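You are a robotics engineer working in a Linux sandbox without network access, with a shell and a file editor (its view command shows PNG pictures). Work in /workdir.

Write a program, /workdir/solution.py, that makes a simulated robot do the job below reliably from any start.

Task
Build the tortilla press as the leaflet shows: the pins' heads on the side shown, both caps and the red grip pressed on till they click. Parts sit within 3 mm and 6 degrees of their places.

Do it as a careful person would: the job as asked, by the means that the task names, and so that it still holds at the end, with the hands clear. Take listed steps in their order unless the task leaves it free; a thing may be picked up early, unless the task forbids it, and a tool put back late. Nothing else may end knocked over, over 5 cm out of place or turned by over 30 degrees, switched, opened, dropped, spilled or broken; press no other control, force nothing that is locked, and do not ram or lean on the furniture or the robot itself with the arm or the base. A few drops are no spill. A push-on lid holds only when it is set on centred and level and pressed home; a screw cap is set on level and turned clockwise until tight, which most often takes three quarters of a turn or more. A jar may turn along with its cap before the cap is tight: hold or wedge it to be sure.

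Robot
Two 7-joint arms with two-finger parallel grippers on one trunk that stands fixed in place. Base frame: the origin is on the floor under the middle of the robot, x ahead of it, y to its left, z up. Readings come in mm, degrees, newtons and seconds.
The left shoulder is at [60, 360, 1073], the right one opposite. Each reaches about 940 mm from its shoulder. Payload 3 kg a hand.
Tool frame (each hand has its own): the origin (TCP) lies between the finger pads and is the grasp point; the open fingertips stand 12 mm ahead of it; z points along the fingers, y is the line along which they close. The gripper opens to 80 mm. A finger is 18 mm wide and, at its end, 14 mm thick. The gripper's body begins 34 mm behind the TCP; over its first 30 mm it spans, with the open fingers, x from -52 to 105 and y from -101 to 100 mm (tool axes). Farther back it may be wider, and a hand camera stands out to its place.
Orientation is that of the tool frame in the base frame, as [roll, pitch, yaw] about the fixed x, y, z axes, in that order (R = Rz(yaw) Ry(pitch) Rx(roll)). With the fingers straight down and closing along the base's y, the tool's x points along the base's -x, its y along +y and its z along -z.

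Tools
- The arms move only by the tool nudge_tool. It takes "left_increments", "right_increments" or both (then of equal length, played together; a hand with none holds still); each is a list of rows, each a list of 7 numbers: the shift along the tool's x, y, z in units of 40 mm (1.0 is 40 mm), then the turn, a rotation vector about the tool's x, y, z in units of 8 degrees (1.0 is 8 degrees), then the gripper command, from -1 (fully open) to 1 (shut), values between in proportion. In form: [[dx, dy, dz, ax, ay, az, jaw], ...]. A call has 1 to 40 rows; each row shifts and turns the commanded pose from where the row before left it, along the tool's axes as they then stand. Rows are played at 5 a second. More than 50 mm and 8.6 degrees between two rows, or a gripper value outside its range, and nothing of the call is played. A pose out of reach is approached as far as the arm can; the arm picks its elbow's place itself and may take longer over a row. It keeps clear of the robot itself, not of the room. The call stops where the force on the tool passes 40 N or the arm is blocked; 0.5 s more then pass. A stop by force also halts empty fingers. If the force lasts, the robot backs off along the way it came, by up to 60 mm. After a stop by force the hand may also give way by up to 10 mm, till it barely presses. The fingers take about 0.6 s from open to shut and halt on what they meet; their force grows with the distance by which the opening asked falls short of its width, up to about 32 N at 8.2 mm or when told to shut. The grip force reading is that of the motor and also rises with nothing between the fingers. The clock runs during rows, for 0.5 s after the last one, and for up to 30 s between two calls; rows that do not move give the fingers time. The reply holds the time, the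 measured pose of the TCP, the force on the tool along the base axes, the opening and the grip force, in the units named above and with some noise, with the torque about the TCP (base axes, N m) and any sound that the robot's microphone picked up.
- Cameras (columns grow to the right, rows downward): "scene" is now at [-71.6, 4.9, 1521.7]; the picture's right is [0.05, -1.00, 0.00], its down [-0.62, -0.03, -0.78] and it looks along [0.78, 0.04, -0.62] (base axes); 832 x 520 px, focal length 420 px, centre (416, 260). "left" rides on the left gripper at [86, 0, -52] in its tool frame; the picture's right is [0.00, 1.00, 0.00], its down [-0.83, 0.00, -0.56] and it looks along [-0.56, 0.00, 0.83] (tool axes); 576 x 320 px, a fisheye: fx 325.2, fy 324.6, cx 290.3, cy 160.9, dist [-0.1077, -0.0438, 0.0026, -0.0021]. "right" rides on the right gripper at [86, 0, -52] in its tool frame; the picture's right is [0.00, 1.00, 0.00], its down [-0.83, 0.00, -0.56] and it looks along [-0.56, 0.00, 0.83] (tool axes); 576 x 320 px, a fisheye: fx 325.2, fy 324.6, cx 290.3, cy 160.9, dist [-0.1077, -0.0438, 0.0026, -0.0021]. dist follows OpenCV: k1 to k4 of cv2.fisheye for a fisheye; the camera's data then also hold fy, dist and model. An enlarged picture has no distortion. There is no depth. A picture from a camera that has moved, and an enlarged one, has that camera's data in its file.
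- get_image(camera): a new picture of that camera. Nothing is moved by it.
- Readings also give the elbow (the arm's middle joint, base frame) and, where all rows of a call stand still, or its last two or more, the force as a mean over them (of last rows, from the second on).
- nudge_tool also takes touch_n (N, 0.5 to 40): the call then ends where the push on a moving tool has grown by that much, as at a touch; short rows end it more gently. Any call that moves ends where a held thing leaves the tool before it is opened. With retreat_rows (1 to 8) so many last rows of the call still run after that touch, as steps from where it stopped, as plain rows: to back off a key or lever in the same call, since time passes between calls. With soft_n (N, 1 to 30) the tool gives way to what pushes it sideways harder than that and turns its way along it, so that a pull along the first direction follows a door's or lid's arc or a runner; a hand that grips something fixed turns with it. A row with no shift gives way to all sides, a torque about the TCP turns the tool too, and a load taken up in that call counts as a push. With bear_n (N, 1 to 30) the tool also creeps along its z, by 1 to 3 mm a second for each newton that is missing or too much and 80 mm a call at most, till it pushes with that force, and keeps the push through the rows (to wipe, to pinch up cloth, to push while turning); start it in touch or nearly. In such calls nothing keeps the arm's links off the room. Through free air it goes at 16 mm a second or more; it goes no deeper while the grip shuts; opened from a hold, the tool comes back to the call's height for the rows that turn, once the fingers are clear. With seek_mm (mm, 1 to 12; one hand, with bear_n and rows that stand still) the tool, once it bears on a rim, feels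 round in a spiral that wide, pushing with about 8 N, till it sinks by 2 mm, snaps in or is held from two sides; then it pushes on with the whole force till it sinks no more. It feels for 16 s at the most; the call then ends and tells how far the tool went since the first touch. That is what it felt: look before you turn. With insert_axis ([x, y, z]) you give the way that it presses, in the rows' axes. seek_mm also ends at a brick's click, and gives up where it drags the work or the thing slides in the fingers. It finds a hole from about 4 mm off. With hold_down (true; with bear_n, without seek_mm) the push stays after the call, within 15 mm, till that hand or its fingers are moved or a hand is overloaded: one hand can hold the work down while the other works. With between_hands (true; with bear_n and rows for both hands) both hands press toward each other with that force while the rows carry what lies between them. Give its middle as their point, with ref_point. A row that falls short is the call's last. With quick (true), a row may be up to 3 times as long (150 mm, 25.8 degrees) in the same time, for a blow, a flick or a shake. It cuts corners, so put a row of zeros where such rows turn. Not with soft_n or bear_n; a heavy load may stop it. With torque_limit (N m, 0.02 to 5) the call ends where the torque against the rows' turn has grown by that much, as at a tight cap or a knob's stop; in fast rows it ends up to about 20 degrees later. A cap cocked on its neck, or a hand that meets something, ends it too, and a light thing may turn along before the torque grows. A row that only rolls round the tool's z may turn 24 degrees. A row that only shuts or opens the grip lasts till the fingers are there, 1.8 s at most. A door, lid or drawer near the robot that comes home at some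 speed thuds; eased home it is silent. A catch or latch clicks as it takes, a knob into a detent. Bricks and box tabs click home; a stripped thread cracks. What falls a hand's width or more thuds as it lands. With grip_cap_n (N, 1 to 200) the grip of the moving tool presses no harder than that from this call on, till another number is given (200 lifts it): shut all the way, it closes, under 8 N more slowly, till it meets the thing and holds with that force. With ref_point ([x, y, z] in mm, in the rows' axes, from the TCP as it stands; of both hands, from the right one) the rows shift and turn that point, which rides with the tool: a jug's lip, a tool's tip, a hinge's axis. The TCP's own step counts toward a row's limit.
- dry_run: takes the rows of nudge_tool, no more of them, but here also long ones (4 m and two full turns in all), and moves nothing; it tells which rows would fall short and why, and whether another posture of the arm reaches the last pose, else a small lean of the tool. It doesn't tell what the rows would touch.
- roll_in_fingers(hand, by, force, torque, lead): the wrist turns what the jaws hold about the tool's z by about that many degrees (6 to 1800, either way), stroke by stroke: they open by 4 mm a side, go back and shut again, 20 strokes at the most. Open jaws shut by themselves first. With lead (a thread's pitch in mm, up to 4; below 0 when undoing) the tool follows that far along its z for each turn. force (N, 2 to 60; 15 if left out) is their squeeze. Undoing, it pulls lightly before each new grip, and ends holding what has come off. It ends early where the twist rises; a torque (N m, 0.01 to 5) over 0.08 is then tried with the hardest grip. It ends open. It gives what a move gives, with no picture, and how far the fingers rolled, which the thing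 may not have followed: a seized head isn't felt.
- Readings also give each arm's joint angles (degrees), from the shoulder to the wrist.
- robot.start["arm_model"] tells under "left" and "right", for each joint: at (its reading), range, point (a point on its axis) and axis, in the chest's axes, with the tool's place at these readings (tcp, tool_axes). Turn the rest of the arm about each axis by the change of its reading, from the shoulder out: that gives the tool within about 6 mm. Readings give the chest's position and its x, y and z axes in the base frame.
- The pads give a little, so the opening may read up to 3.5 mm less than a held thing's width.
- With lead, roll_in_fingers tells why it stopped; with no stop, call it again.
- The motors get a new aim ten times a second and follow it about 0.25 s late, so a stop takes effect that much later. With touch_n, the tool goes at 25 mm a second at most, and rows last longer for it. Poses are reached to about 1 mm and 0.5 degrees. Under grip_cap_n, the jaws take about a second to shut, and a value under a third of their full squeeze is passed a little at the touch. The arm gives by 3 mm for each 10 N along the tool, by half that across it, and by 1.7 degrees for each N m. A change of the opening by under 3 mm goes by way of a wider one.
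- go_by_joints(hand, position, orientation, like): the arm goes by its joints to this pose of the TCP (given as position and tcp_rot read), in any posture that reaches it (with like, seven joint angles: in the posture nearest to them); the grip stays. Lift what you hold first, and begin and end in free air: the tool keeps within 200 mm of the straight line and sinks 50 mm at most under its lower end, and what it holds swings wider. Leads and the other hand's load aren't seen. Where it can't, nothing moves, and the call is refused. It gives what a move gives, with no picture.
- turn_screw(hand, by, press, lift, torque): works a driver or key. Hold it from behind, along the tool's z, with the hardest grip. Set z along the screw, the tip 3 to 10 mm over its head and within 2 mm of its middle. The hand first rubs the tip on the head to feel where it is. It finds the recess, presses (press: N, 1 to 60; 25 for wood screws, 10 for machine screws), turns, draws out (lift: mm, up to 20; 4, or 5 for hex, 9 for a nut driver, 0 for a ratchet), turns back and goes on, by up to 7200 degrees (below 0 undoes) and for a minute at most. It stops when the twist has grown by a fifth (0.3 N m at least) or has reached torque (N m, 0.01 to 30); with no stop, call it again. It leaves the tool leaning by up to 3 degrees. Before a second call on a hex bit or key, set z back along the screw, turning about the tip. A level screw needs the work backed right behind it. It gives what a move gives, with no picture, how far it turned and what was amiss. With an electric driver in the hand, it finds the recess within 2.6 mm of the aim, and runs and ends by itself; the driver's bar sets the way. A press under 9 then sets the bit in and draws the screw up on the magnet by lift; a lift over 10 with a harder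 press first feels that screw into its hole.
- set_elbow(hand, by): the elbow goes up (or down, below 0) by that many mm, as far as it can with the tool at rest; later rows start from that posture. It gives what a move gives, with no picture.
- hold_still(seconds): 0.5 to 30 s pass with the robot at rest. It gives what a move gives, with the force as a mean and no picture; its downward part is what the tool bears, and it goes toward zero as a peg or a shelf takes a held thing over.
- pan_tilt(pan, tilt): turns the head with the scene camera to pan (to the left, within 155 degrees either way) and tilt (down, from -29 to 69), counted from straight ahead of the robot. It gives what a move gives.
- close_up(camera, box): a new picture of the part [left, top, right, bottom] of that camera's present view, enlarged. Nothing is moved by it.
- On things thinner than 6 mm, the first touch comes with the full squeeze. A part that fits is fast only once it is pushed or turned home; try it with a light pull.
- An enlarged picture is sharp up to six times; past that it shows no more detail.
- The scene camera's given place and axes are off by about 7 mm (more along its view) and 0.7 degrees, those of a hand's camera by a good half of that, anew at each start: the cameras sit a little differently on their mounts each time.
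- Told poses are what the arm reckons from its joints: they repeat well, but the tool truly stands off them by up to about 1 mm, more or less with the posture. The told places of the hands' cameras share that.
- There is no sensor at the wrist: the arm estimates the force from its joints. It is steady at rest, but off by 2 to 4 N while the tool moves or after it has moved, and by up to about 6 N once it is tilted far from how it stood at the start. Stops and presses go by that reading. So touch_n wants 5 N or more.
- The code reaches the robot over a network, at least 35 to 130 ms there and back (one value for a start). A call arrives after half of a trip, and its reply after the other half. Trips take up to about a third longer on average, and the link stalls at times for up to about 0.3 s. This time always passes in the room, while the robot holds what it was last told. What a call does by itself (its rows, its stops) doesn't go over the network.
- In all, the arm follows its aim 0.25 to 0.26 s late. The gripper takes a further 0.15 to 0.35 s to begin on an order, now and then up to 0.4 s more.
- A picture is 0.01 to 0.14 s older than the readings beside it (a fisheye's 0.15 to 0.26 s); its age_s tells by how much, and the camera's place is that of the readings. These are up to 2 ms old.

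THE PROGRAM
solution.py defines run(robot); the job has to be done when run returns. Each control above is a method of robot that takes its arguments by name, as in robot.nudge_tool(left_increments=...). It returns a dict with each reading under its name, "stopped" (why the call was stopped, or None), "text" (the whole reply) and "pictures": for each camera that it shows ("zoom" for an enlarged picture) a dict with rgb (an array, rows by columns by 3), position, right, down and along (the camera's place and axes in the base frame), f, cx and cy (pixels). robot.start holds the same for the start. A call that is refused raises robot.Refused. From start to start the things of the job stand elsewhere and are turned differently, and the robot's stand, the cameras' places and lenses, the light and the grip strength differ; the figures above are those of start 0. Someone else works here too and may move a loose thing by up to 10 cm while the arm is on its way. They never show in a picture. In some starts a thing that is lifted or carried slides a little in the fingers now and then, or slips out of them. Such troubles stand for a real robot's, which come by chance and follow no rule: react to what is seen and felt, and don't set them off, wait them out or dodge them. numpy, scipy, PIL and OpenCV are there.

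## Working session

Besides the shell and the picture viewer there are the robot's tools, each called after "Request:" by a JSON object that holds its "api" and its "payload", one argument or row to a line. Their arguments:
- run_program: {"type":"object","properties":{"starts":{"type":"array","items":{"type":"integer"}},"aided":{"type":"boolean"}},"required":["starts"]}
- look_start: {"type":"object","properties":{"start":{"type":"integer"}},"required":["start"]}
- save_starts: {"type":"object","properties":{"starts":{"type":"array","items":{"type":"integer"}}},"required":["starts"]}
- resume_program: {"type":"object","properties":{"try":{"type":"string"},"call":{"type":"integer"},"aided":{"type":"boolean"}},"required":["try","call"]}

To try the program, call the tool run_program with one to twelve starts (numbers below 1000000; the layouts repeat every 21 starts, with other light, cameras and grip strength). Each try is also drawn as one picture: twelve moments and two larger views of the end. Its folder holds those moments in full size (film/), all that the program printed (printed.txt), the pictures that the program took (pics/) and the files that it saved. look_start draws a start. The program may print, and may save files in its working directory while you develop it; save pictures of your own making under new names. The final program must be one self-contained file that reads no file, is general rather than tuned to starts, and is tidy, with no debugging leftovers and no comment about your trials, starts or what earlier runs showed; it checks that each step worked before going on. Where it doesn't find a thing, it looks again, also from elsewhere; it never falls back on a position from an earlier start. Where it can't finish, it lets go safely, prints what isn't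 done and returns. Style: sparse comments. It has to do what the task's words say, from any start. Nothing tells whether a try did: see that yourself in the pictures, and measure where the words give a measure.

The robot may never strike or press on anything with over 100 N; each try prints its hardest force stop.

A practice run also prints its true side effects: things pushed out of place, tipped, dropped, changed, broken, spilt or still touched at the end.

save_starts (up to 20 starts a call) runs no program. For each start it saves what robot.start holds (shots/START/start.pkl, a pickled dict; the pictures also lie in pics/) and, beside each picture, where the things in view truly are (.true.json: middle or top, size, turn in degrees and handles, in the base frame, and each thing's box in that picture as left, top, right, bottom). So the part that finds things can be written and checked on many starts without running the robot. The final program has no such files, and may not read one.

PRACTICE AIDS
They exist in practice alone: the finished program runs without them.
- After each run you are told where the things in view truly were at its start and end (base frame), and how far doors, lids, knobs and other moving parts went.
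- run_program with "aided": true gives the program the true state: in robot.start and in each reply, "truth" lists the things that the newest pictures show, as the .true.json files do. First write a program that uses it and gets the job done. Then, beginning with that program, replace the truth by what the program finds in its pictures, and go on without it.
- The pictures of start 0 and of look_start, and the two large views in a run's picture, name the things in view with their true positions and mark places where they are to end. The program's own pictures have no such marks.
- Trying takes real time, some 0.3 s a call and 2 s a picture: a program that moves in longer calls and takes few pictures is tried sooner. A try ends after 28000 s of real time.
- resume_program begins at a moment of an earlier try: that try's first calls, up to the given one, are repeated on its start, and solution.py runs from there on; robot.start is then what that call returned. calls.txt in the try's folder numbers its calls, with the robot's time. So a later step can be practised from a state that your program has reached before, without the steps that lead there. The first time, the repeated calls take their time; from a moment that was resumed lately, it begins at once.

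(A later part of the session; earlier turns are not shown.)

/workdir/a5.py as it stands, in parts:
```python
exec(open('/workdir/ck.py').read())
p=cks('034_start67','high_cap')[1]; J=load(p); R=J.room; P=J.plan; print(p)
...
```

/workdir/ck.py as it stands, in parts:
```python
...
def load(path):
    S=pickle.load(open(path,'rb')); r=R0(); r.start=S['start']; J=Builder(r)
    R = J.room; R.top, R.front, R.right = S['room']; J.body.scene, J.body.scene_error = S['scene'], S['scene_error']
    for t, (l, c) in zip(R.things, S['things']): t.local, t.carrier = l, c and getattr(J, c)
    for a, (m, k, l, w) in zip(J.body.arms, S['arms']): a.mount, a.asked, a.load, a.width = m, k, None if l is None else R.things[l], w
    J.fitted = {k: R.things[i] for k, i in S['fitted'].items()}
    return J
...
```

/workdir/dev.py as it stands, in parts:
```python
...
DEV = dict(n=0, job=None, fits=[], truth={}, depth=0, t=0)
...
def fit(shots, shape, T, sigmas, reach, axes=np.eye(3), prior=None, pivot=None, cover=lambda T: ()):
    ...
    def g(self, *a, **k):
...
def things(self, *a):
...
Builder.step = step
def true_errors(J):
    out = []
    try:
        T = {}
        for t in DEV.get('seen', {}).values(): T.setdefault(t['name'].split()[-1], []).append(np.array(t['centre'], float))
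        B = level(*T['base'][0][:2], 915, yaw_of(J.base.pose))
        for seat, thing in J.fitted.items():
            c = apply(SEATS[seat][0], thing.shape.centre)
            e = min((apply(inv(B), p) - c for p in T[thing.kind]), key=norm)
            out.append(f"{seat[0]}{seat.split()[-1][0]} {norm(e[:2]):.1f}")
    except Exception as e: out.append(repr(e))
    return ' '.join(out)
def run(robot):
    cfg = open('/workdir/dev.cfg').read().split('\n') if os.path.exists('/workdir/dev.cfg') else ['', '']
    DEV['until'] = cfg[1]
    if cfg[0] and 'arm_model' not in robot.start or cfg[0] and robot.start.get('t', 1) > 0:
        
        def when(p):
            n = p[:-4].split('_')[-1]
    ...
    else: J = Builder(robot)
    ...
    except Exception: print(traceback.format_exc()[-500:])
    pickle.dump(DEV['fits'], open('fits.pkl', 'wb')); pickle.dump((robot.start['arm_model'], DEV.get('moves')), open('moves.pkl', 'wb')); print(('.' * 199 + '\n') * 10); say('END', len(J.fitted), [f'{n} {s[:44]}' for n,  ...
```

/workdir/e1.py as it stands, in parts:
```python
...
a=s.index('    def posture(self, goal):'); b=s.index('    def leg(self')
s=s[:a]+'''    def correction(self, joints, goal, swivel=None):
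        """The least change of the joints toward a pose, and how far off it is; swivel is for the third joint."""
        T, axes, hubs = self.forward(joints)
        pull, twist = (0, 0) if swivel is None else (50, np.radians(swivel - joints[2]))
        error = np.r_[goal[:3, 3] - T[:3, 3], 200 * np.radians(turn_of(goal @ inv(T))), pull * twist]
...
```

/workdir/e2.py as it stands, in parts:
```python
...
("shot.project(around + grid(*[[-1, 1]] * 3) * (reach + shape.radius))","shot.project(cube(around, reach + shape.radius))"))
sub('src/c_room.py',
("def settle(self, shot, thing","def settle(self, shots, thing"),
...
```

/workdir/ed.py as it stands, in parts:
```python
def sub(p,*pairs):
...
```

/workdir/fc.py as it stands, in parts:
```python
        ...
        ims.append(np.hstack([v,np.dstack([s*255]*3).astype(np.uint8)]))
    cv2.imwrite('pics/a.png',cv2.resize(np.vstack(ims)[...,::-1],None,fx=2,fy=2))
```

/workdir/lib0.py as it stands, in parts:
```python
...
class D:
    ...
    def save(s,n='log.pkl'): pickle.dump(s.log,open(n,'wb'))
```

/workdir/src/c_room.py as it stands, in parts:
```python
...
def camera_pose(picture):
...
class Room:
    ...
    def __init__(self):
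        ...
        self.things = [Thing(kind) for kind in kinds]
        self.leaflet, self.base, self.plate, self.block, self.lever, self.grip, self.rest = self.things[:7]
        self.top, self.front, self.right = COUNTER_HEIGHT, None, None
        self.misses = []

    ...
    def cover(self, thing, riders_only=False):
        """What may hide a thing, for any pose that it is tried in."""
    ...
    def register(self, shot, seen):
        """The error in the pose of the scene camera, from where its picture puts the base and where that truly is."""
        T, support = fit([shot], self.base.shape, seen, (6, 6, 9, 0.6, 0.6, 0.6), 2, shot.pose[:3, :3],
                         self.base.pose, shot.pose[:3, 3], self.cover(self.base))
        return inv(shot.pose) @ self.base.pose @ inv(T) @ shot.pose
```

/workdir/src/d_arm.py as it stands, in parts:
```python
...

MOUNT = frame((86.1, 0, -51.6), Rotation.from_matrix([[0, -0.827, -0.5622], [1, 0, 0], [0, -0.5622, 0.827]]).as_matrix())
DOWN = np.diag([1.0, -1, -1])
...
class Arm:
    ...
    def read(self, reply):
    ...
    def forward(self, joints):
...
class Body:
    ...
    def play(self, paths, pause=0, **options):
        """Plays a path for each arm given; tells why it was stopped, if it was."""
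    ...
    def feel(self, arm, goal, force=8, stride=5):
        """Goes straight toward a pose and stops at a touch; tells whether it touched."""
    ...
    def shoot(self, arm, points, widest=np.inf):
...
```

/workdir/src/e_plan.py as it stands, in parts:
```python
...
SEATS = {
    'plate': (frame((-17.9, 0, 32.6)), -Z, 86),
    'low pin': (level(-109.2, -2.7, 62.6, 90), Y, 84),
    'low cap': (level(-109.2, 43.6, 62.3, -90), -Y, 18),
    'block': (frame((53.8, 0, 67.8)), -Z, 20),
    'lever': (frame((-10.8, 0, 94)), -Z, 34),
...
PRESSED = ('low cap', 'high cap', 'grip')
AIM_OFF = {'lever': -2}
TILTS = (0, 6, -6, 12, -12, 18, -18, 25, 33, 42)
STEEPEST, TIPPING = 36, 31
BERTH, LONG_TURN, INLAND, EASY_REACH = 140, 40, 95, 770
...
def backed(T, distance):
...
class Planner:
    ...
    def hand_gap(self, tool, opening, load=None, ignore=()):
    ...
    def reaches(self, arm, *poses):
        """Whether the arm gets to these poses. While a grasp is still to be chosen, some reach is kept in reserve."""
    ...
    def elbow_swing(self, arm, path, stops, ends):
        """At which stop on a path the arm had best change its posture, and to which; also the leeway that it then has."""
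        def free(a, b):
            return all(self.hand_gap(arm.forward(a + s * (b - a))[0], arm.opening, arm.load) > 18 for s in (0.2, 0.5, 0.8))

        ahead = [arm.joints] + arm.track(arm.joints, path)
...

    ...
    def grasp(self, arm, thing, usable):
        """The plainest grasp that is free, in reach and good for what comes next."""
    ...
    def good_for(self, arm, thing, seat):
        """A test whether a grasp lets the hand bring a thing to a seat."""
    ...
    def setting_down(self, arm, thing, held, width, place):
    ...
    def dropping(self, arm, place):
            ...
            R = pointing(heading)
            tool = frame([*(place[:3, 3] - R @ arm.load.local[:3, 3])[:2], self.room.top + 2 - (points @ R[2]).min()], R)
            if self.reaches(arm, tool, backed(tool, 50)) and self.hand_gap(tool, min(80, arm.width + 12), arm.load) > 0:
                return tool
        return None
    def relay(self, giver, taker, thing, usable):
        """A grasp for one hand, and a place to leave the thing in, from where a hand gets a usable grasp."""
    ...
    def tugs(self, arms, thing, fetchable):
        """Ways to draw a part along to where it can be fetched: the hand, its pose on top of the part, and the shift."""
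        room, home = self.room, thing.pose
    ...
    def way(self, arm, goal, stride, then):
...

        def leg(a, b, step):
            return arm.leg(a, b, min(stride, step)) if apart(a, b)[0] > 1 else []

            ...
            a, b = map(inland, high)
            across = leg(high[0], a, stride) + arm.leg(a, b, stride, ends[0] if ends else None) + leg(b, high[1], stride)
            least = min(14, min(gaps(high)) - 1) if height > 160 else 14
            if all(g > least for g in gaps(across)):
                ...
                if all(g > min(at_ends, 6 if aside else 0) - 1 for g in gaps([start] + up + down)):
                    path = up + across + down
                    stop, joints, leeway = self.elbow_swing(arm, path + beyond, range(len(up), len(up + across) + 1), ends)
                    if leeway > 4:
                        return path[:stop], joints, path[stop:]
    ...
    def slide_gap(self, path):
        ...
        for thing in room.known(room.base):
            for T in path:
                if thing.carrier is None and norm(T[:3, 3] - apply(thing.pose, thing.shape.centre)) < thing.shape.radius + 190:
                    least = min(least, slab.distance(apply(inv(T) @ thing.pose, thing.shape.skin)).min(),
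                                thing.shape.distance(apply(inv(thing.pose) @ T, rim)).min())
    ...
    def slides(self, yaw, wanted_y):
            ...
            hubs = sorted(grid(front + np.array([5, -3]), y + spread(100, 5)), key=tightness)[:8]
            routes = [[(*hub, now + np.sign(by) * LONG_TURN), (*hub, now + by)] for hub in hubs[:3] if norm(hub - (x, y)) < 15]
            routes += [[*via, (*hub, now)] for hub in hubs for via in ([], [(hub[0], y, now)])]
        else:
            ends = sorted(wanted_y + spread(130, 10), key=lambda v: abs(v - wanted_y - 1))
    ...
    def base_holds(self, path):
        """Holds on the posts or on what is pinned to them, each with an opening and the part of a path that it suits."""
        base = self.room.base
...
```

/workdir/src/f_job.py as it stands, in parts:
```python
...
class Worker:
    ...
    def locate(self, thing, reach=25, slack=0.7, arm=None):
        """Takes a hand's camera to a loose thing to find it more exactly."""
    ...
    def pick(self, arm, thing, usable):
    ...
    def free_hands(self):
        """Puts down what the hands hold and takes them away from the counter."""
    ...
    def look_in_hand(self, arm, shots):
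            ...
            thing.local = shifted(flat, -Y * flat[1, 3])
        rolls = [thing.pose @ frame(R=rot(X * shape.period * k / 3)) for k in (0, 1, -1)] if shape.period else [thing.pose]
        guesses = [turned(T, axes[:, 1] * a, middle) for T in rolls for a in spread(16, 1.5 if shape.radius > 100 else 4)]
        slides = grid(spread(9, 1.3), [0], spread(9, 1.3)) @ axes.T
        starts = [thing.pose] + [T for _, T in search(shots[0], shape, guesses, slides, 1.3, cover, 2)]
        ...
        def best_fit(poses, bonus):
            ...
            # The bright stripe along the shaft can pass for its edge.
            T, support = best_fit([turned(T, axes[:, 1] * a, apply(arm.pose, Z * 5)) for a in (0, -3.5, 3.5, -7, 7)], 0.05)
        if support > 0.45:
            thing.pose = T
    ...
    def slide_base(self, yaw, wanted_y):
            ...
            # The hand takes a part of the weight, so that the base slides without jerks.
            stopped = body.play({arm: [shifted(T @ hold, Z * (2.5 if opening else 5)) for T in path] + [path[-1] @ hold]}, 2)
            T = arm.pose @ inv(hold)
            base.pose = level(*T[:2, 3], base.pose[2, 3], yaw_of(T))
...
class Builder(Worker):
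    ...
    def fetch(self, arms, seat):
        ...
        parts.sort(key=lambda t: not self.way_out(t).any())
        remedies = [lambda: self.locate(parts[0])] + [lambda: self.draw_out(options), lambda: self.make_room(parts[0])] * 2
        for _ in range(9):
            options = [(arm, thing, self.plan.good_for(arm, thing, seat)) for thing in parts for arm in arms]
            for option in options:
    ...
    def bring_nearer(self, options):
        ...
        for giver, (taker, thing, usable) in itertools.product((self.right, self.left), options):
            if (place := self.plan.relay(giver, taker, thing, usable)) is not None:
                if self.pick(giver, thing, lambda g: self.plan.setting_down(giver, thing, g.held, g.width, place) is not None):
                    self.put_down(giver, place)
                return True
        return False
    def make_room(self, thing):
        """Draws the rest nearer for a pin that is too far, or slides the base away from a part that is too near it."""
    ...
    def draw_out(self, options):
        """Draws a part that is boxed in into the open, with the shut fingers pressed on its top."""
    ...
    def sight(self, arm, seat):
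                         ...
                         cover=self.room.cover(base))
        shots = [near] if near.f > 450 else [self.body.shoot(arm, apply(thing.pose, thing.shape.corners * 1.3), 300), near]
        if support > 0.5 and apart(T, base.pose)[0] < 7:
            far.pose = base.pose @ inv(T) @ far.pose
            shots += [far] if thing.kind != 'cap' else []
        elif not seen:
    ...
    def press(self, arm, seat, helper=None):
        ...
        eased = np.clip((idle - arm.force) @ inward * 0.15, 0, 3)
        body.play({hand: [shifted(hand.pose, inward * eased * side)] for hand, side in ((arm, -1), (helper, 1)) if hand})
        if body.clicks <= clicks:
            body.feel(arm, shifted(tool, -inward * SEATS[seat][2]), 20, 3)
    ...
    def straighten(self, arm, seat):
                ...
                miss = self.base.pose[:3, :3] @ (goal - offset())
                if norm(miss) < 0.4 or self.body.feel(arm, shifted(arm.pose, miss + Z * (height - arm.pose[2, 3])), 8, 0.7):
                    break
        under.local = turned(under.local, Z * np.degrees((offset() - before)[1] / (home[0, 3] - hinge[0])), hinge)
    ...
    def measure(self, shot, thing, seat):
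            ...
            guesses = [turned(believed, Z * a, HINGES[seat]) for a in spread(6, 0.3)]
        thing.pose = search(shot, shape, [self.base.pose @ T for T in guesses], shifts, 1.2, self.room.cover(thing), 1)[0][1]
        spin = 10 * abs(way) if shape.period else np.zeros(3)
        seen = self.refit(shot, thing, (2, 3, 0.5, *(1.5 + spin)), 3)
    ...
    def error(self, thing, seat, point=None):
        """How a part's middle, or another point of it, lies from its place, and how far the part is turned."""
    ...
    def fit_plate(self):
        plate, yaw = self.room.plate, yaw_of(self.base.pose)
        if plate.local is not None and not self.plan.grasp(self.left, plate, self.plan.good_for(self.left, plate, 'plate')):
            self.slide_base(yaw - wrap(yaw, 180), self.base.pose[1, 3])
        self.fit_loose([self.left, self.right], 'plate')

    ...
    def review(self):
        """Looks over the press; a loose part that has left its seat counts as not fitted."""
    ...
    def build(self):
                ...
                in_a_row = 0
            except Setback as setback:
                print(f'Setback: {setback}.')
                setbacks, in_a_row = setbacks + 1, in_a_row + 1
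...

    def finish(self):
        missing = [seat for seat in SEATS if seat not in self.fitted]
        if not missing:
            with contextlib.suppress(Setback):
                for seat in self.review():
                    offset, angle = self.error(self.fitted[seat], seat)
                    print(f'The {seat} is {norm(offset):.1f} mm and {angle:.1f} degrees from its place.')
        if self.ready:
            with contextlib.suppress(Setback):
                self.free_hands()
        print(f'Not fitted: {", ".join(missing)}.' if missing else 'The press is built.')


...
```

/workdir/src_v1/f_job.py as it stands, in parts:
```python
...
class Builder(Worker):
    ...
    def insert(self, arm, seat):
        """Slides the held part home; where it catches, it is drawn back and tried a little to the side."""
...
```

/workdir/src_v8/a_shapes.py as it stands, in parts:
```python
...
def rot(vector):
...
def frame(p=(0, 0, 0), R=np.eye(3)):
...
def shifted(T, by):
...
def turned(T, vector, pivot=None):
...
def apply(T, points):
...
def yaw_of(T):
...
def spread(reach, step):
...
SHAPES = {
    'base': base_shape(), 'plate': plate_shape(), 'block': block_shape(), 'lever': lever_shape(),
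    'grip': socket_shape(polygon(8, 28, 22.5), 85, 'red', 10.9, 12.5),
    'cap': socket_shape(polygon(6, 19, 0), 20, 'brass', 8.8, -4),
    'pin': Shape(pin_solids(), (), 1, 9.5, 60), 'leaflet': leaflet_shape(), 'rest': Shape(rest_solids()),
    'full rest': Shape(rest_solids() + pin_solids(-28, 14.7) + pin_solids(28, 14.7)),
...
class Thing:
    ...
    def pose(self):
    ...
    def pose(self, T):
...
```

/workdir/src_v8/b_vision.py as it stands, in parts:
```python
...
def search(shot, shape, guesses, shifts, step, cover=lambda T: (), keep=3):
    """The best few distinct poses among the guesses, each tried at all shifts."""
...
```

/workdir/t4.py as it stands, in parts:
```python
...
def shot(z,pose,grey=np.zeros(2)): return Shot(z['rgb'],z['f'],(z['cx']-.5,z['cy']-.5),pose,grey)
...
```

```bash
cd /workdir && cat > lf.py <<'E'
import sys,glob,json,pickle
exec(open('/workdir/ck.py').read())
from PIL import Image
tiles=[]
seen={}
for run in sorted(glob.glob('runs/0[23]*_start*')):
    n=int(run.split('start')[-1]); c=glob.glob(run+'/ck_plate_*.pkl')
    if c: seen[n%21]=(run,sorted(c)[0],n)
for lay,(run,c,n) in sorted(seen.items()):
    S=pickle.load(open(c,'rb')); T=S['things'][0][0]; sh=SHAPES['leaflet']
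    best=None
    for j in sorted(glob.glob(run+'/pics/00[6-8]_zoom.json')):
        d=json.load(open(j)); P=camera_pose(d)@S['scene_error']; q=apply(inv(P),apply(T,sh.corners)); px=d['f']*q[:,:2]/q[:,2:]+[d['cx'],d['cy']]
        im=Image.open(j[:-4]+'png'); lo,hi=px.min(0),px.max(0)
        ar=np.prod(np.clip(hi,0,im.size)-np.clip(lo,0,im.size))
        if best is None or ar>best[0]: best=ar,im.crop((*lo.astype(int),*hi.astype(int)))
    t=np.array(best[1].convert('RGB').resize((380,300),Image.LANCZOS)); cv2.putText(t,f'{lay}',(3,18),0,0.7,(255,0,0),2); tiles.append(t)
while len(tiles)%5: tiles.append(tiles[0]*0)
Image.fromarray(np.vstack([np.hstack(tiles[i:i+5]) for i in range(0,len(tiles),5)])).save('pics/a.png')
print(len(seen))
E
python3 lf.py
```

```text
20
```

View /workdir/pics/a.png

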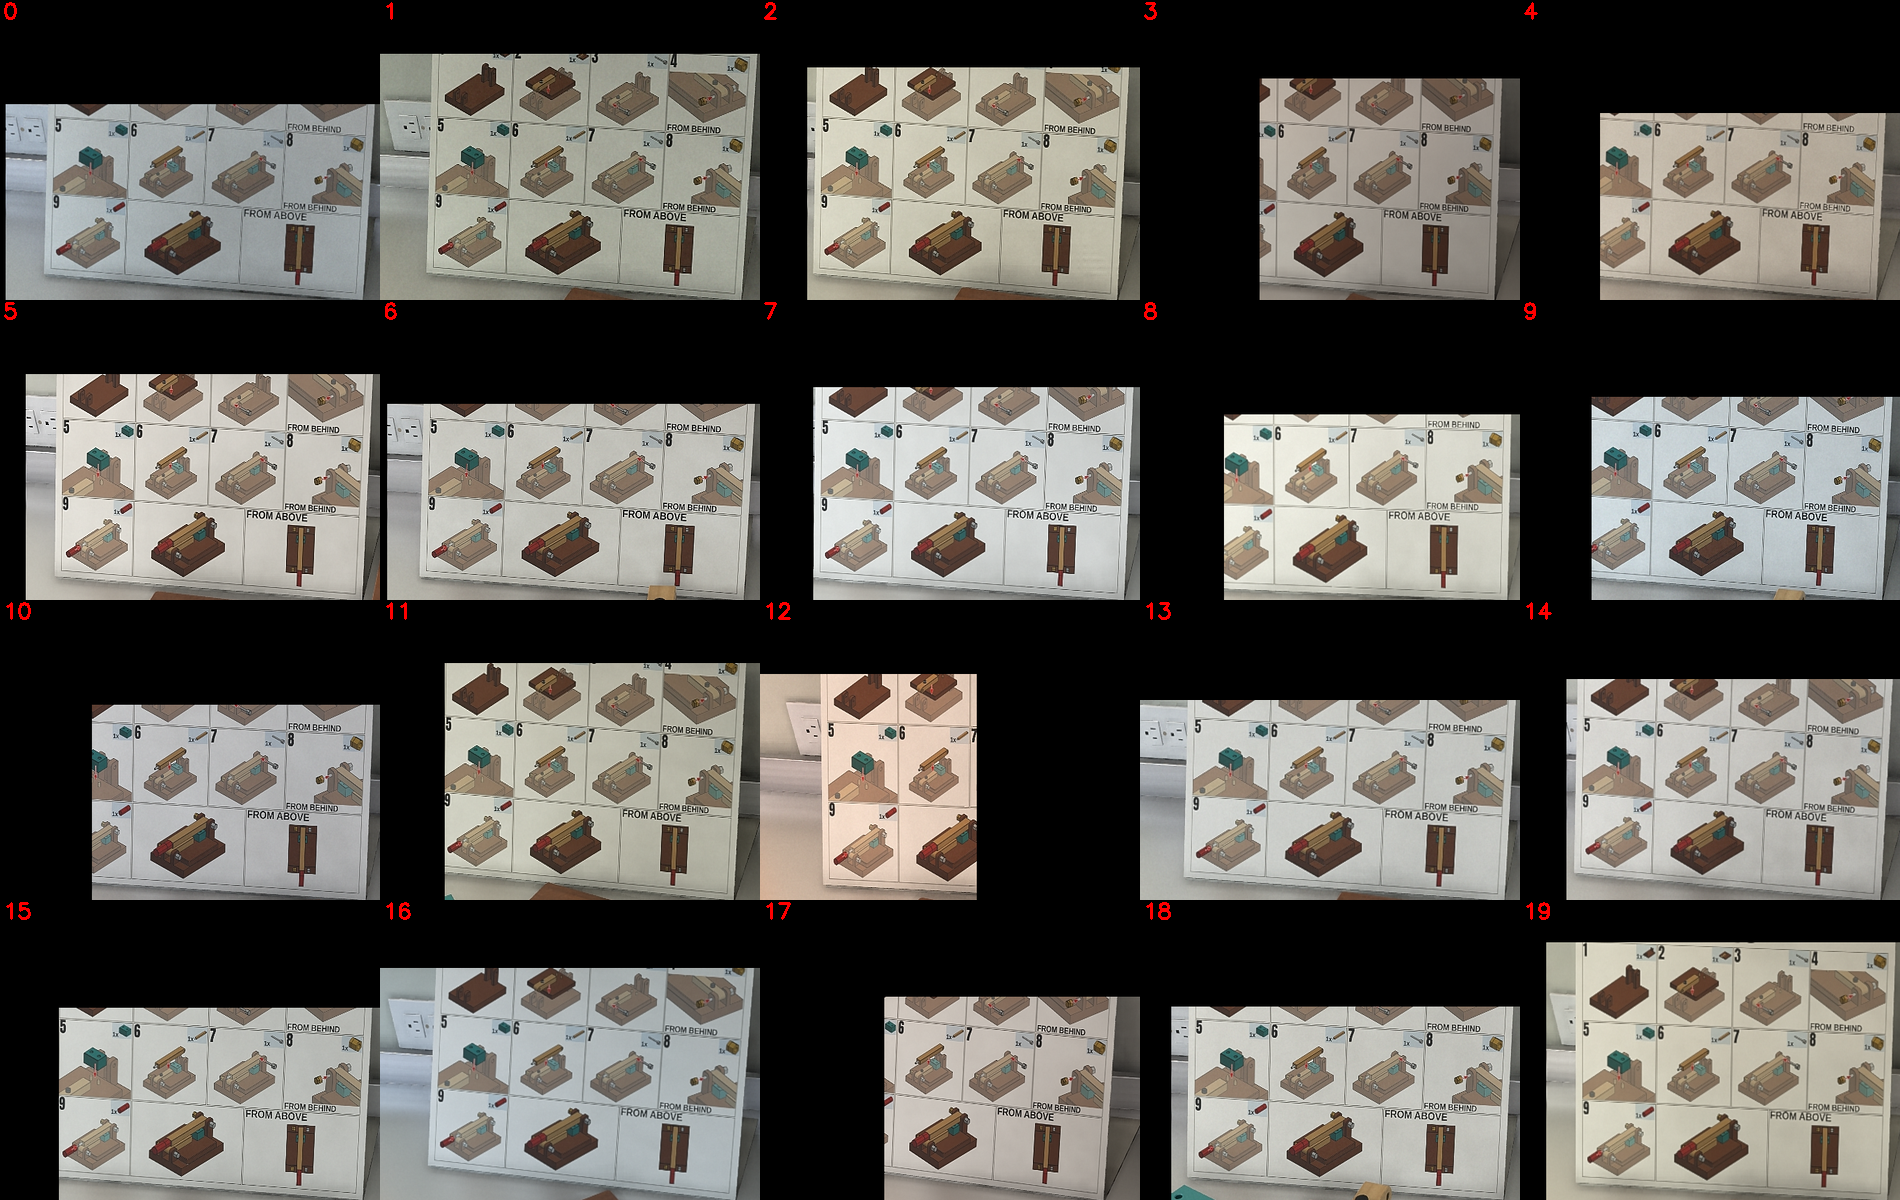

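```bash
cd /workdir && cat src/a_shapes.py && awk 'length>120 {print FILENAME":"FNR": "length}' src/*.py; python3 -m pyflakes --version 2>&1 | head -1
```

```text
"""Builds the tortilla press. Lengths are in mm, angles in degrees, poses are 4 x 4 matrices."""
import contextlib
import itertools

import cv2
import numpy as np
from numpy.linalg import inv, norm
from scipy.spatial.transform import Rotation

X, Y, Z = np.eye(3)


class Setback(Exception):
    """A step did not work out; it may be tried again."""


# ---------------------------------------------------------------- geometry

def rot(vector):
    return Rotation.from_rotvec(np.array(vector, float), degrees=True).as_matrix()


def turn_of(R):
    return Rotation.from_matrix(R[:3, :3]).as_rotvec(degrees=True)


def frame(p=(0, 0, 0), R=np.eye(3)):
    T = np.eye(4)
    T[:3, :3], T[:3, 3] = R, p
    return T


def level(x, y, z, yaw=0):
    return frame((x, y, z), rot(Z * yaw))


def shifted(T, by):
    return frame(T[:3, 3] + by, T[:3, :3])


def turned(T, vector, pivot=None):
    pivot = T[:3, 3] if pivot is None else pivot
    R = rot(vector)
    return frame(pivot + R @ (T[:3, 3] - pivot), R @ T[:3, :3])


def apply(T, points):
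    return np.asarray(points) @ T[:3, :3].T + T[:3, 3]


def unit(v):
    return v / np.maximum(norm(v, axis=-1, keepdims=True), 1e-9)


def yaw_of(T):
    return np.degrees(np.arctan2(T[1, 0], T[0, 0]))


def wrap(angle, period=360):
    return (angle + period / 2) % period - period / 2


def swing(a, b):
    """The shortest turn that takes direction a to direction b."""
    axis = np.cross(a, b)
    return unit(axis) * np.degrees(np.arctan2(norm(axis), a @ b))


def apart(A, B):
    return norm(A[:3, 3] - B[:3, 3]), norm(turn_of(inv(A) @ B))


def grid(*axes):
    return np.stack(np.meshgrid(*axes, indexing='ij'), -1).reshape(-1, len(axes))


def spread(reach, step):
    n = int(np.ceil(reach / step))
    return np.arange(-n, n + 1) * step


def cube(middle, half):
    return middle + grid(*[[-half, half]] * 3)


def thinned(array, most):
    return array[np.linspace(0, len(array) - 1, min(most, len(array))).astype(int)]


# ---------------------------------------------------------------- shapes of the parts

def arc(u, v, radius, start, end, n):
    a = np.radians(np.linspace(start, end, n))
    return np.c_[u + radius * np.cos(a), v + radius * np.sin(a)]


def polygon(n, flats, phase):
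    return arc(0, 0, flats / 2 / np.cos(np.pi / n), phase, phase + 360, n + 1)[:-1]


def disc(diameter, u=0, v=0):
    return arc(u, v, diameter / 2, 0, 360, 25)[:-1]


def rect(u0, u1, v0, v1):
    return np.array([[u0, v0], [u1, v0], [u1, v1], [u0, v1]], float)


def rounded(u0, u1, v0, v1, r):
    corners = rect(u0 + r, u1 - r, v0 + r, v1 - r)
    return np.vstack([arc(u, v, r, 180 + 90 * i, 270 + 90 * i, 4) for i, (u, v) in enumerate(corners)])


def lift(profile, axis, w):
    return np.insert(profile, axis, w, axis=1)


class Solid:
    """A convex profile drawn out along an axis, with bevelled ends."""

    def __init__(self, profile, axis, lo, hi, colour=None, bevels=(0, 0)):
        mid, half = (profile.max(0) + profile.min(0)) / 2, np.ptp(profile, axis=0) / 2
        layers = [(lo, bevels[0]), (lo + bevels[0], 0), (hi - bevels[1], 0), (hi, bevels[1])]
        rings = np.array([lift(mid + (profile - mid) * (1 - b / half), axis, w) for w, b in dict.fromkeys(layers)])
        ahead = np.roll(rings, -1, 1)
        sides = unit(np.cross(ahead[:-1] - rings[:-1], rings[1:] - rings[:-1]))
        sides *= np.sign(((rings[:-1] - rings.mean((0, 1))) * sides).sum(-1))[..., None]
        end = lift(0 * profile, axis, 1)[None]
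        faces = np.concatenate([-end, sides, end])
        around = np.stack([rings, ahead, faces[:-1], faces[1:]], 2)
        along = np.stack([rings[:-1], rings[1:], sides, np.roll(sides, 1, 1)], 2)
        self.edges = np.concatenate([around, along]).reshape(-1, 4, 3)
        self.normals = np.vstack([sides.reshape(-1, 3), -end[0, 0], end[0, 0]])
        self.offsets = np.r_[(sides * rings[:-1]).sum(-1).ravel(), -lo, hi]
        self.lo, self.hi = rings.min((0, 1)), rings.max((0, 1))
        self.colour = colour

    def distance(self, points):
        outside = norm(np.maximum(np.maximum(self.lo - points, points - self.hi), 0), axis=1)
        near = outside < 25
        outside[near] = np.maximum(np.where(outside[near] > 0, outside[near], -np.inf),
                                   (points[near] @ self.normals.T - self.offsets).max(1))
        return outside

    def blocks(self, points, rays):
        hit = norm(np.cross((self.lo + self.hi) / 2 - points, rays), axis=1) < norm(self.hi - self.lo) / 2
        rate = rays[hit] @ self.normals.T
        t = (self.offsets - 0.15 - points[hit] @ self.normals.T) / np.where(abs(rate) < 1e-9, 1e-9, rate)
        hit[hit] = np.maximum(np.where(rate < 0, t, 0).max(1), 0) < np.where(rate >= 0, t, 1e9).min(1)
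        return hit


def mark(a, b, normal):
    """Lines drawn on a face."""
    a, b, normal = np.broadcast_arrays(np.atleast_2d(a), b, normal)
    return np.stack([a, b, normal, normal], 1).astype(float)


def hole(diameter, u, v, axis, w, side):
    ring = lift(disc(diameter, u, v), axis, w)
    return mark(ring, np.roll(ring, -1, 0), np.eye(3)[axis] * side)


def groove(profile, x):
    ring = lift(profile, 0, x)
    ahead = np.roll(ring, -1, 0)
    return mark(ring, ahead, unit((ring + ahead) * [0, 1, 1]))


class Shape:
    """Solids and marks, with points on their edges and inside them for matching pictures."""

    def __init__(self, solids, marks=(), step=2.0, height=0.0, period=None, outline=True):
        self.solids, self.height, self.period = solids, height, period
        features = [s.edges for s in solids if outline] + list(marks)
        edges = np.concatenate(features)
        counts = np.maximum(1, np.round(norm(edges[:, 1] - edges[:, 0], axis=1) / step)).astype(int)
        a, b, self.face1, self.face2 = np.repeat(edges, counts, 0).transpose(1, 0, 2)
        self.points = a + (b - a) * np.concatenate([(np.arange(n) + 0.5) / n for n in counts])[:, None]
        self.tangents = unit(b - a)
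        self.feature = np.repeat(np.repeat(np.arange(len(features)), list(map(len, features))), counts)
        self.drawn = self.feature >= len(features) - len(marks)
        self.sharp = (self.face1 * self.face2).sum(1) < 0.87
        self.lo, self.hi = np.min([s.lo for s in solids], 0), np.max([s.hi for s in solids], 0)
        self.centre, self.radius = (self.lo + self.hi) / 2, norm(self.hi - self.lo) / 2
        self.corners = grid(*zip(self.lo, self.hi))
        self.skin = thinned(self.points[~self.drawn], 400)
        self.inner = {}
        for colour in sorted({s.colour for s in solids} - {None}):
            own = [s for s in solids if s.colour == colour]
            cloud = np.vstack([s.lo + (s.hi - s.lo) * grid(*[np.linspace(0.1, 0.9, 5)] * 3) for s in own])
            self.inner[colour] = thinned(cloud[np.min([s.distance(cloud) for s in own], 0) < -0.5], 97)

    def distance(self, points):
        return np.min([s.distance(points) for s in self.solids], 0)


def base_shape():
    solids = [Solid(rounded(-126, 126, -85, 85, 2.3), 2, 2.4, 32.5, 'brown', (1.8, 1.8)),
              Solid(rect(118, 122, 30, 93.9), 1, -17, 17, 'brown')]
    marks = []
    for (x, top, z), y in itertools.product([(-109.2, 78.7, 62.6), (105.2, 110, 94)], (-25.05, 25.05)):
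        profile = np.vstack([[[x - 17, 30], [x + 17, 30]], arc(x + 7, top - 10, 10, 0, 90, 7),
                             arc(x - 7, top - 10, 10, 90, 180, 7)])
        solids.append(Solid(profile, 1, y - 8.05, y + 8.05, 'brown', (1, 1)))
        for side in (-1, 1):
            marks.append(hole(11.2, x, z, 1, y + 8.05 * side, side))
    return Shape(solids, marks)


def plate_shape():
    arm = np.vstack([[[35.2, 20], [35.2, 41.9]], arc(-92.65, 30.95, 10.95, 90, 270, 13)])
    return Shape([Solid(rounded(-72.8, 103.6, -85, 85, 6), 2, 0, 20, 'brown', (1.4, 1.4)),
                  Solid(arm, 1, -16, 16, 'beech', (0.5, 0.5)),
                  Solid(disc(16, -53.3), 2, 40, 50, None, (0, 0.5))]
                 + [Solid(disc(8, 71.7, y), 2, 19, 32.1, 'beech', (0, 0.5)) for y in (-15, 15)],
                 [hole(11.1, -91.3, 30.3, 1, 16 * side, side) for side in (-1, 1)])


def block_shape():
    return Shape([Solid(rect(-20, 20, -28, 28), 2, -15, 15, 'teal', (1, 1))],
                 [hole(10.9, 0, y, 2, 15 * side, side) for y in (-15, 15) for side in (-1, 1)], 1.2, 15)


def lever_shape():
    bar = np.vstack([[[-99, 11], [-99, -11]], arc(116, 0, 11, -90, 90, 13)])
    return Shape([Solid(bar, 1, -16, 16, 'beech', (0.95, 0.95)), Solid(disc(9.8), 0, -127, -98, None, (0.9, 0))],
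                 [hole(11.1, 116, 0, 1, 16 * side, side) for side in (-1, 1)], 2, 11)


def socket_shape(profile, length, colour, bore, band):
    return Shape([Solid(profile, 0, -length / 2, length / 2, colour, (0.8, 0.8))],
                 [hole(bore + 1.6, 0, 0, 0, length / 2, 1), groove(profile, band)],
                 1, profile[:, 1].max(), 360 / len(profile))


def pin_solids(y=0, z=0):
    return [Solid(polygon(6, 19, 0) + [y, z], 0, -48.5, -30.4, 'steel', (1, 1)),
            Solid(disc(8, y, z), 0, -31.5, 47.8, 'steel', (0, 1.1))]


def rest_solids():
    return [Solid(rect(x0, x1, -60, 60), 2, z0, z1, 'beech')
            for x0, x1, z0, z1 in [(-49.5, 24, 0, 4.5), (-15.8, -7.8, 4, 16.7), (16.2, 24, 4, 16.7)]]


def leaflet_shape():
    def on_face(y, z):
        return [z * 148 / 265 - 0.1, y, z]
    face = unit(np.array([-265, 0, 148.0]))
    lines = [mark(on_face(-201, z), on_face(202, z), face) for z in (8, 85, 162, 238)]
    lines += [mark(on_face(y, 85), on_face(y, 238), face) for y in (-201, -100, 0.5, 101, 202)]
    return Shape([Solid(np.array([[0, 0], [193, 0], [148, 265.0]]), 1, -210, 210)], lines, 5)


def finger_shape(width):
    """Both fingers in the tool frame; the marks are the sharp edges of their pads."""
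    solids, marks = [], []
    for side in (-1, 1):
        def at(x, y, z):
            return [x, side * (width / 2 + y), z]
        tip, shank = rect(0, 14.6, -6.3, 10.5), np.array([[8.3, -6.3], [16, -6.3], [27, -21], [27, -34], [14, -34]])
        solids += [Solid((p + [width / 2, 0]) * [side, 1], 0, -x, x) for p, x in ((tip, 9), (shank, 10))]
        marks += [mark(a, b, X) for a, b in [
            (at(8.8, 9.3, -5.3), at(8.8, 9.3, 6)), (at(8.8, 2, 8.9), at(8.8, 12, 8.9)),
            (at(8.8, 2, -6.3), at(8.8, 8, -6.3)), (at(-8.7, 1, -6.3), at(-8.7, 7.3, -6.3)),
            (at(7.8, 8.3, -6.3), at(-7.7, 8.3, -6.3))]]
    return Shape(solids, marks, 0.5, outline=False)


SHAPES = {
    'base': base_shape(), 'plate': plate_shape(), 'block': block_shape(), 'lever': lever_shape(),
    'grip': socket_shape(polygon(8, 28, 22.5), 85, 'red', 10.9, 12.5),
    'cap': socket_shape(polygon(6, 19, 0), 20, 'brass', 8.8, -4),
    'pin': Shape(pin_solids(), (), 1, 9.5, 60), 'leaflet': leaflet_shape(), 'rest': Shape(rest_solids()),
    'full rest': Shape(rest_solids() + pin_solids(-28, 14.7) + pin_solids(28, 14.7)),
}


class Thing:
    """A part or a piece of the room. It lies loose, or goes along with its carrier: a hand or the base."""

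    def __init__(self, kind):
        self.kind, self.shape = kind, SHAPES[kind]
        self.carrier = self.local = None

    @property
    def pose(self):
        return self.local if self.carrier is None else self.carrier.pose @ self.local

    @pose.setter
    def pose(self, T):
        self.local = T if self.carrier is None else inv(self.carrier.pose) @ T

    def attach(self, carrier):
        T = self.pose
        self.carrier = carrier
        self.pose = T
src/d_arm.py:5: 121
src/e_plan.py:108: 122
src/e_plan.py:110: 123
src/e_plan.py:246: 121
src/e_plan.py:277: 121
src/e_plan.py:331: 121
src/e_plan.py:337: 123
src/e_plan.py:349: 127
src/e_plan.py:375: 127
src/e_plan.py:385: 121
src/f_job.py:226: 123
src/f_job.py:227: 122
src/f_job.py:239: 123
src/f_job.py:267: 125
src/f_job.py:289: 123
src/f_job.py:305: 127
src/f_job.py:372: 123
src/f_job.py:445: 121
src/f_job.py:462: 124
src/f_job.py:497: 125
src/f_job.py:546: 124
python3.13: No module named pyflakes
```

```bash
cd /workdir && python3 - <<'E'
from ed import sub
sub('src/d_arm.py',
("MOUNT = frame((86.1, 0, -51.6), Rotation.from_matrix([[0, -0.827, -0.5622], [1, 0, 0], [0, -0.5622, 0.827]]).as_matrix())",
 "MOUNT = frame((86.1, 0, -51.6), rot(Y * -34.208) @ rot(Z * 90))"))
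sub('src/e_plan.py',
('''        """At which stop on a path the arm had best change its posture, and to which; also the leeway that it then has."""
        def free(a, b):
            return all(self.hand_gap(arm.forward(a + s * (b - a))[0], arm.opening, arm.load) > 18 for s in (0.2, 0.5, 0.8))
''','''        """At which stop on a path the arm had best change its posture, to which, and the leeway that it then has."""
        def free(a, b):
            between = (arm.forward(a + share * (b - a))[0] for share in (0.2, 0.5, 0.8))
            return all(self.hand_gap(T, arm.opening, arm.load) > 18 for T in between)
'''),
('''            tool = frame([*(place[:3, 3] - R @ arm.load.local[:3, 3])[:2], self.room.top + 2 - (points @ R[2]).min()], R)
            if self.reaches(arm, tool, backed(tool, 50)) and self.hand_gap(tool, min(80, arm.width + 12), arm.load) > 0:
''','''            x, y, _ = place[:3, 3] - R @ arm.load.local[:3, 3]
            tool = frame((x, y, self.room.top + 2 - (points @ R[2]).min()), R)
            if self.reaches(arm, tool, backed(tool, 50)) and self.hand_gap(tool, min(80, arm.width + 12), arm.load) > 0:
'''),
('''"""Ways to draw a part along to where it can be fetched: the hand, its pose on top of the part, and the shift."""''',
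 '''"""Ways to draw a part to where it can be fetched: the hand, its pose on top of the part, and the shift."""'''),
('''            across = leg(high[0], a, stride) + arm.leg(a, b, stride, ends[0] if ends else None) + leg(b, high[1], stride)
''','''            across = leg(high[0], a) + arm.leg(a, b, stride, ends[0] if ends else None) + leg(b, high[1])
'''),
("        def leg(a, b, step):\n","        def leg(a, b, step=stride):\n"),
('''                    path = up + across + down
                    stop, joints, leeway = self.elbow_swing(arm, path + beyond, range(len(up), len(up + across) + 1), ends)
''','''                    path, stops = up + across + down, range(len(up), len(up + across) + 1)
                    stop, joints, leeway = self.elbow_swing(arm, path + beyond, stops, ends)
'''),
('''            for T in path:
                if thing.carrier is None and norm(T[:3, 3] - apply(thing.pose, thing.shape.centre)) < thing.shape.radius + 190:
''','''            middle = apply(thing.pose, thing.shape.centre)
            for T in path:
                if thing.carrier is None and norm(T[:3, 3] - middle) < thing.shape.radius + 190:
'''),
('''            routes = [[(*hub, now + np.sign(by) * LONG_TURN), (*hub, now + by)] for hub in hubs[:3] if norm(hub - (x, y)) < 15]
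''','''            routes = [[(*hub, now + np.sign(by) * LONG_TURN), (*hub, now + by)]
                      for hub in hubs[:3] if norm(hub - (x, y)) < 15]
'''),
('''"""Holds on the posts or on what is pinned to them, each with an opening and the part of a path that it suits."""''',
 '''"""Holds on the posts or on what is pinned to them, each with an opening and the part of a path it suits."""'''))
sub('src/f_job.py',
('''        rolls = [thing.pose @ frame(R=rot(X * shape.period * k / 3)) for k in (0, 1, -1)] if shape.period else [thing.pose]
        guesses = [turned(T, axes[:, 1] * a, middle) for T in rolls for a in spread(16, 1.5 if shape.radius > 100 else 4)]
''','''        rolls = [thing.pose @ frame(R=rot(X * a)) for a in (spread(1, 1) * shape.period / 3 if shape.period else [0])]
        swings = spread(16, 1.5 if shape.radius > 100 else 4)
        guesses = [turned(T, axes[:, 1] * a, middle) for T in rolls for a in swings]
'''),
('''            T, support = best_fit([turned(T, axes[:, 1] * a, apply(arm.pose, Z * 5)) for a in (0, -3.5, 3.5, -7, 7)], 0.05)
''','''            tips = apply(arm.pose, Z * 5)
            T, support = best_fit([turned(T, axes[:, 1] * a, tips) for a in (0, -3.5, 3.5, -7, 7)], 0.05)
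'''),
('''            stopped = body.play({arm: [shifted(T @ hold, Z * (2.5 if opening else 5)) for T in path] + [path[-1] @ hold]}, 2)
''','''            raised = [shifted(T @ hold, Z * (2.5 if opening else 5)) for T in path]
            stopped = body.play({arm: raised + [path[-1] @ hold]}, 2)
'''),
('''        remedies = [lambda: self.locate(parts[0])] + [lambda: self.draw_out(options), lambda: self.make_room(parts[0])] * 2
''','''        remedies = [lambda: self.locate(parts[0])]
        remedies += [lambda: self.draw_out(options), lambda: self.make_room(parts[0])] * 2
'''),
('''            if (place := self.plan.relay(giver, taker, thing, usable)) is not None:
                if self.pick(giver, thing, lambda g: self.plan.setting_down(giver, thing, g.held, g.width, place) is not None):
''','''            if (place := self.plan.relay(giver, taker, thing, usable)) is not None:
                if self.pick(giver, thing,
                             lambda g: self.plan.setting_down(giver, thing, g.held, g.width, place) is not None):
'''),
('''        shots = [near] if near.f > 450 else [self.body.shoot(arm, apply(thing.pose, thing.shape.corners * 1.3), 300), near]
''','''        shots = [near]
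        if near.f <= 450:
            shots.insert(0, self.body.shoot(arm, apply(thing.pose, thing.shape.corners * 1.3), 300))
'''),
('''        body.play({hand: [shifted(hand.pose, inward * eased * side)] for hand, side in ((arm, -1), (helper, 1)) if hand})
''','''        body.play({hand: [shifted(hand.pose, inward * by)] for hand, by in ((arm, -eased), (helper, eased)) if hand})
'''),
('''                if norm(miss) < 0.4 or self.body.feel(arm, shifted(arm.pose, miss + Z * (height - arm.pose[2, 3])), 8, 0.7):
''','''                target = shifted(arm.pose, miss + Z * (height - arm.pose[2, 3]))
                if norm(miss) < 0.4 or self.body.feel(arm, target, 8, 0.7):
'''),
('''        thing.pose = search(shot, shape, [self.base.pose @ T for T in guesses], shifts, 1.2, self.room.cover(thing), 1)[0][1]
''','''        guesses = [self.base.pose @ T for T in guesses]
        (_, thing.pose), = search(shot, shape, guesses, shifts, 1.2, self.room.cover(thing), 1)
'''),
('''        plate, yaw = self.room.plate, yaw_of(self.base.pose)
        if plate.local is not None and not self.plan.grasp(self.left, plate, self.plan.good_for(self.left, plate, 'plate')):
''','''        plate, yaw = self.room.plate, yaw_of(self.base.pose)
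        usable = self.plan.good_for(self.left, plate, 'plate')
        if plate.local is not None and not self.plan.grasp(self.left, plate, usable):
'''),
('''    def finish(self):
        missing = [seat for seat in SEATS if seat not in self.fitted]
        if not missing:
            with contextlib.suppress(Setback):
                for seat in self.review():
                    offset, angle = self.error(self.fitted[seat], seat)
                    print(f'The {seat} is {norm(offset):.1f} mm and {angle:.1f} degrees from its place.')
        if self.ready:
            with contextlib.suppress(Setback):
                self.free_hands()
        print(f'Not fitted: {", ".join(missing)}.' if missing else 'The press is built.')
''','''    def sits_true(self, seat):
        """Whether a part is within the tolerance. A pin or a cap can only be off along its axis."""
        offset, angle = self.error(self.fitted[seat], seat)
        return norm(offset * (Y if seat.endswith(('pin', 'cap')) else 1)) <= TOLERANCE[0] and angle <= TOLERANCE[1]

    def finish(self):
        undone = [seat for seat in SEATS if seat not in self.fitted]
        with contextlib.suppress(Setback):
            undone = undone or [seat for seat in self.review() if not self.sits_true(seat)]
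        if self.ready:
            self.free_hands()
        print(f'Not in place: {", ".join(undone)}.' if undone else 'The press is built.')
'''))
sub('src/e_plan.py',("AIM_OFF = {'lever': -2}\n","AIM_OFF = {'lever': -2}\nTOLERANCE = (3, 6)\n"))
E
awk 'length>120 {print FILENAME":"FNR": "length}' src/*.py; python3 - <<'E'
exec(open('/workdir/ck.py').read())
np.set_printoptions(precision=4); print(MOUNT)
import ast,re,collections
s=src; t=ast.parse(s)
names=collections.Counter(re.findall(r'[A-Za-z_]\w*',s))
defs=[n.name for n in ast.walk(t) if isinstance(n,(ast.FunctionDef,ast.ClassDef))]+[x.id for n in t.body if isinstance(n,ast.Assign) for x in ast.walk(n.targets[0]) if isinstance(x,ast.Name)]
print('unused',[d for d in defs if names[d]<2])
attrs=collections.Counter(n.attr for n in ast.walk(t) if isinstance(n,ast.Attribute) and isinstance(n.ctx,ast.Load))
print('attrs',{n.attr for n in ast.walk(t) if isinstance(n,ast.Attribute) and isinstance(n.ctx,ast.Store) and not attrs[n.attr]})
for f in ast.walk(t):
    if isinstance(f,ast.FunctionDef):
        loads={n.id for n in ast.walk(f) if isinstance(n,ast.Name) and isinstance(n.ctx,ast.Load)}
        st={n.id for n in ast.walk(f) if isinstance(n,ast.Name) and isinstance(n.ctx,ast.Store)}|{a.arg for a in f.args.args}
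        u=st-loads-{'_'}
        if u: print(f.name,u)
E
```

```text
[[  0.      -0.827   -0.5622  86.1   ]
 [  1.       0.       0.       0.    ]
 [  0.      -0.5622   0.827  -51.6   ]
 [  0.       0.       0.       1.    ]]
unused ['run']
attrs {'lever', 'block', 'grip'}
sample {'self'}
register {'support'}
grasps {'self'}
within_reach {'self'}
check_load {'self'}
error {'self'}
```

```bash
cd /workdir && python3 - <<'E'
from ed import sub
sub('src/c_room.py',
("        self.leaflet, self.base, self.plate, self.block, self.lever, self.grip, self.rest = self.things[:7]\n",
 "        self.leaflet, self.base, self.plate, _, _, _, self.rest = self.things[:7]\n"),
("""        T, support = fit([shot], self.base.shape, seen, (6, 6, 9, 0.6, 0.6, 0.6), 2, shot.pose[:3, :3],
                         self.base.pose, shot.pose[:3, 3], self.cover(self.base))""",
 """        T, _ = fit([shot], self.base.shape, seen, (6, 6, 9, 0.6, 0.6, 0.6), 2, shot.pose[:3, :3],
                   self.base.pose, shot.pose[:3, 3], self.cover(self.base))"""))
sub('src/f_job.py',("            except Setback as setback:\n","            except Exception as setback:\n"))
sub('dev.py',("def true_errors(J):","""def guarded(cls, name):
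    f = getattr(cls, name)
    def g(self, *a):
        try: return f(self, *a)
        except Setback: raise
        except Exception as e:
            print(traceback.format_exc()); DEV.setdefault('sb', []).append((DEV['n'], 'BUG ' + repr(e))); raise
    setattr(cls, name, g)
for c, n in ((Builder, 'step'), (Builder, 'review'), (Worker, 'first_look'), (Worker, 'overview'), (Worker, 'free_hands')): guarded(c, n)
def true_errors(J):"""),("print(('.' * 199 + '\\n') * 10); ","print(('.' * 199 + '\\n') * 12); "))
E
grep -n "room\.\(block\|lever\|grip\)\|R\.\(block\|lever\|grip\)" src/*.py dev.py fake.py; python3 build.py dev.py; ./fk.sh -b | cut -c1-100 | awk '{print $1,$2,$(NF-4),$(NF-3),$(NF-2)}' | tr '\n' ';'
```

```text
0 ok [22. 21. 50.];1 ok [69. 12. 47.];2 ok [15. 20. 43.];3 ok [20. 6. 39.];4 ok [27. 9. 45.];5 ok [16. 34. 54.];6 ok [75. 10. 50.];7 ok [17. 22. 48.];8 ok [42. 17. 41.];9 ok [29. 17. 53.];10 ok [20. 12. 57.];11 ok [14. 6. 49.];12 ok [14. 24. 40.];13 ok [47. 9. 43.];14 ok [36. 21. 46.];15 ok [33. 14. 61.];16 ok [74. 22. 50.];17 ok [16. 20. 41.];18 ok [32. 8. 35.];19 ok [15. 14. 48.];
```

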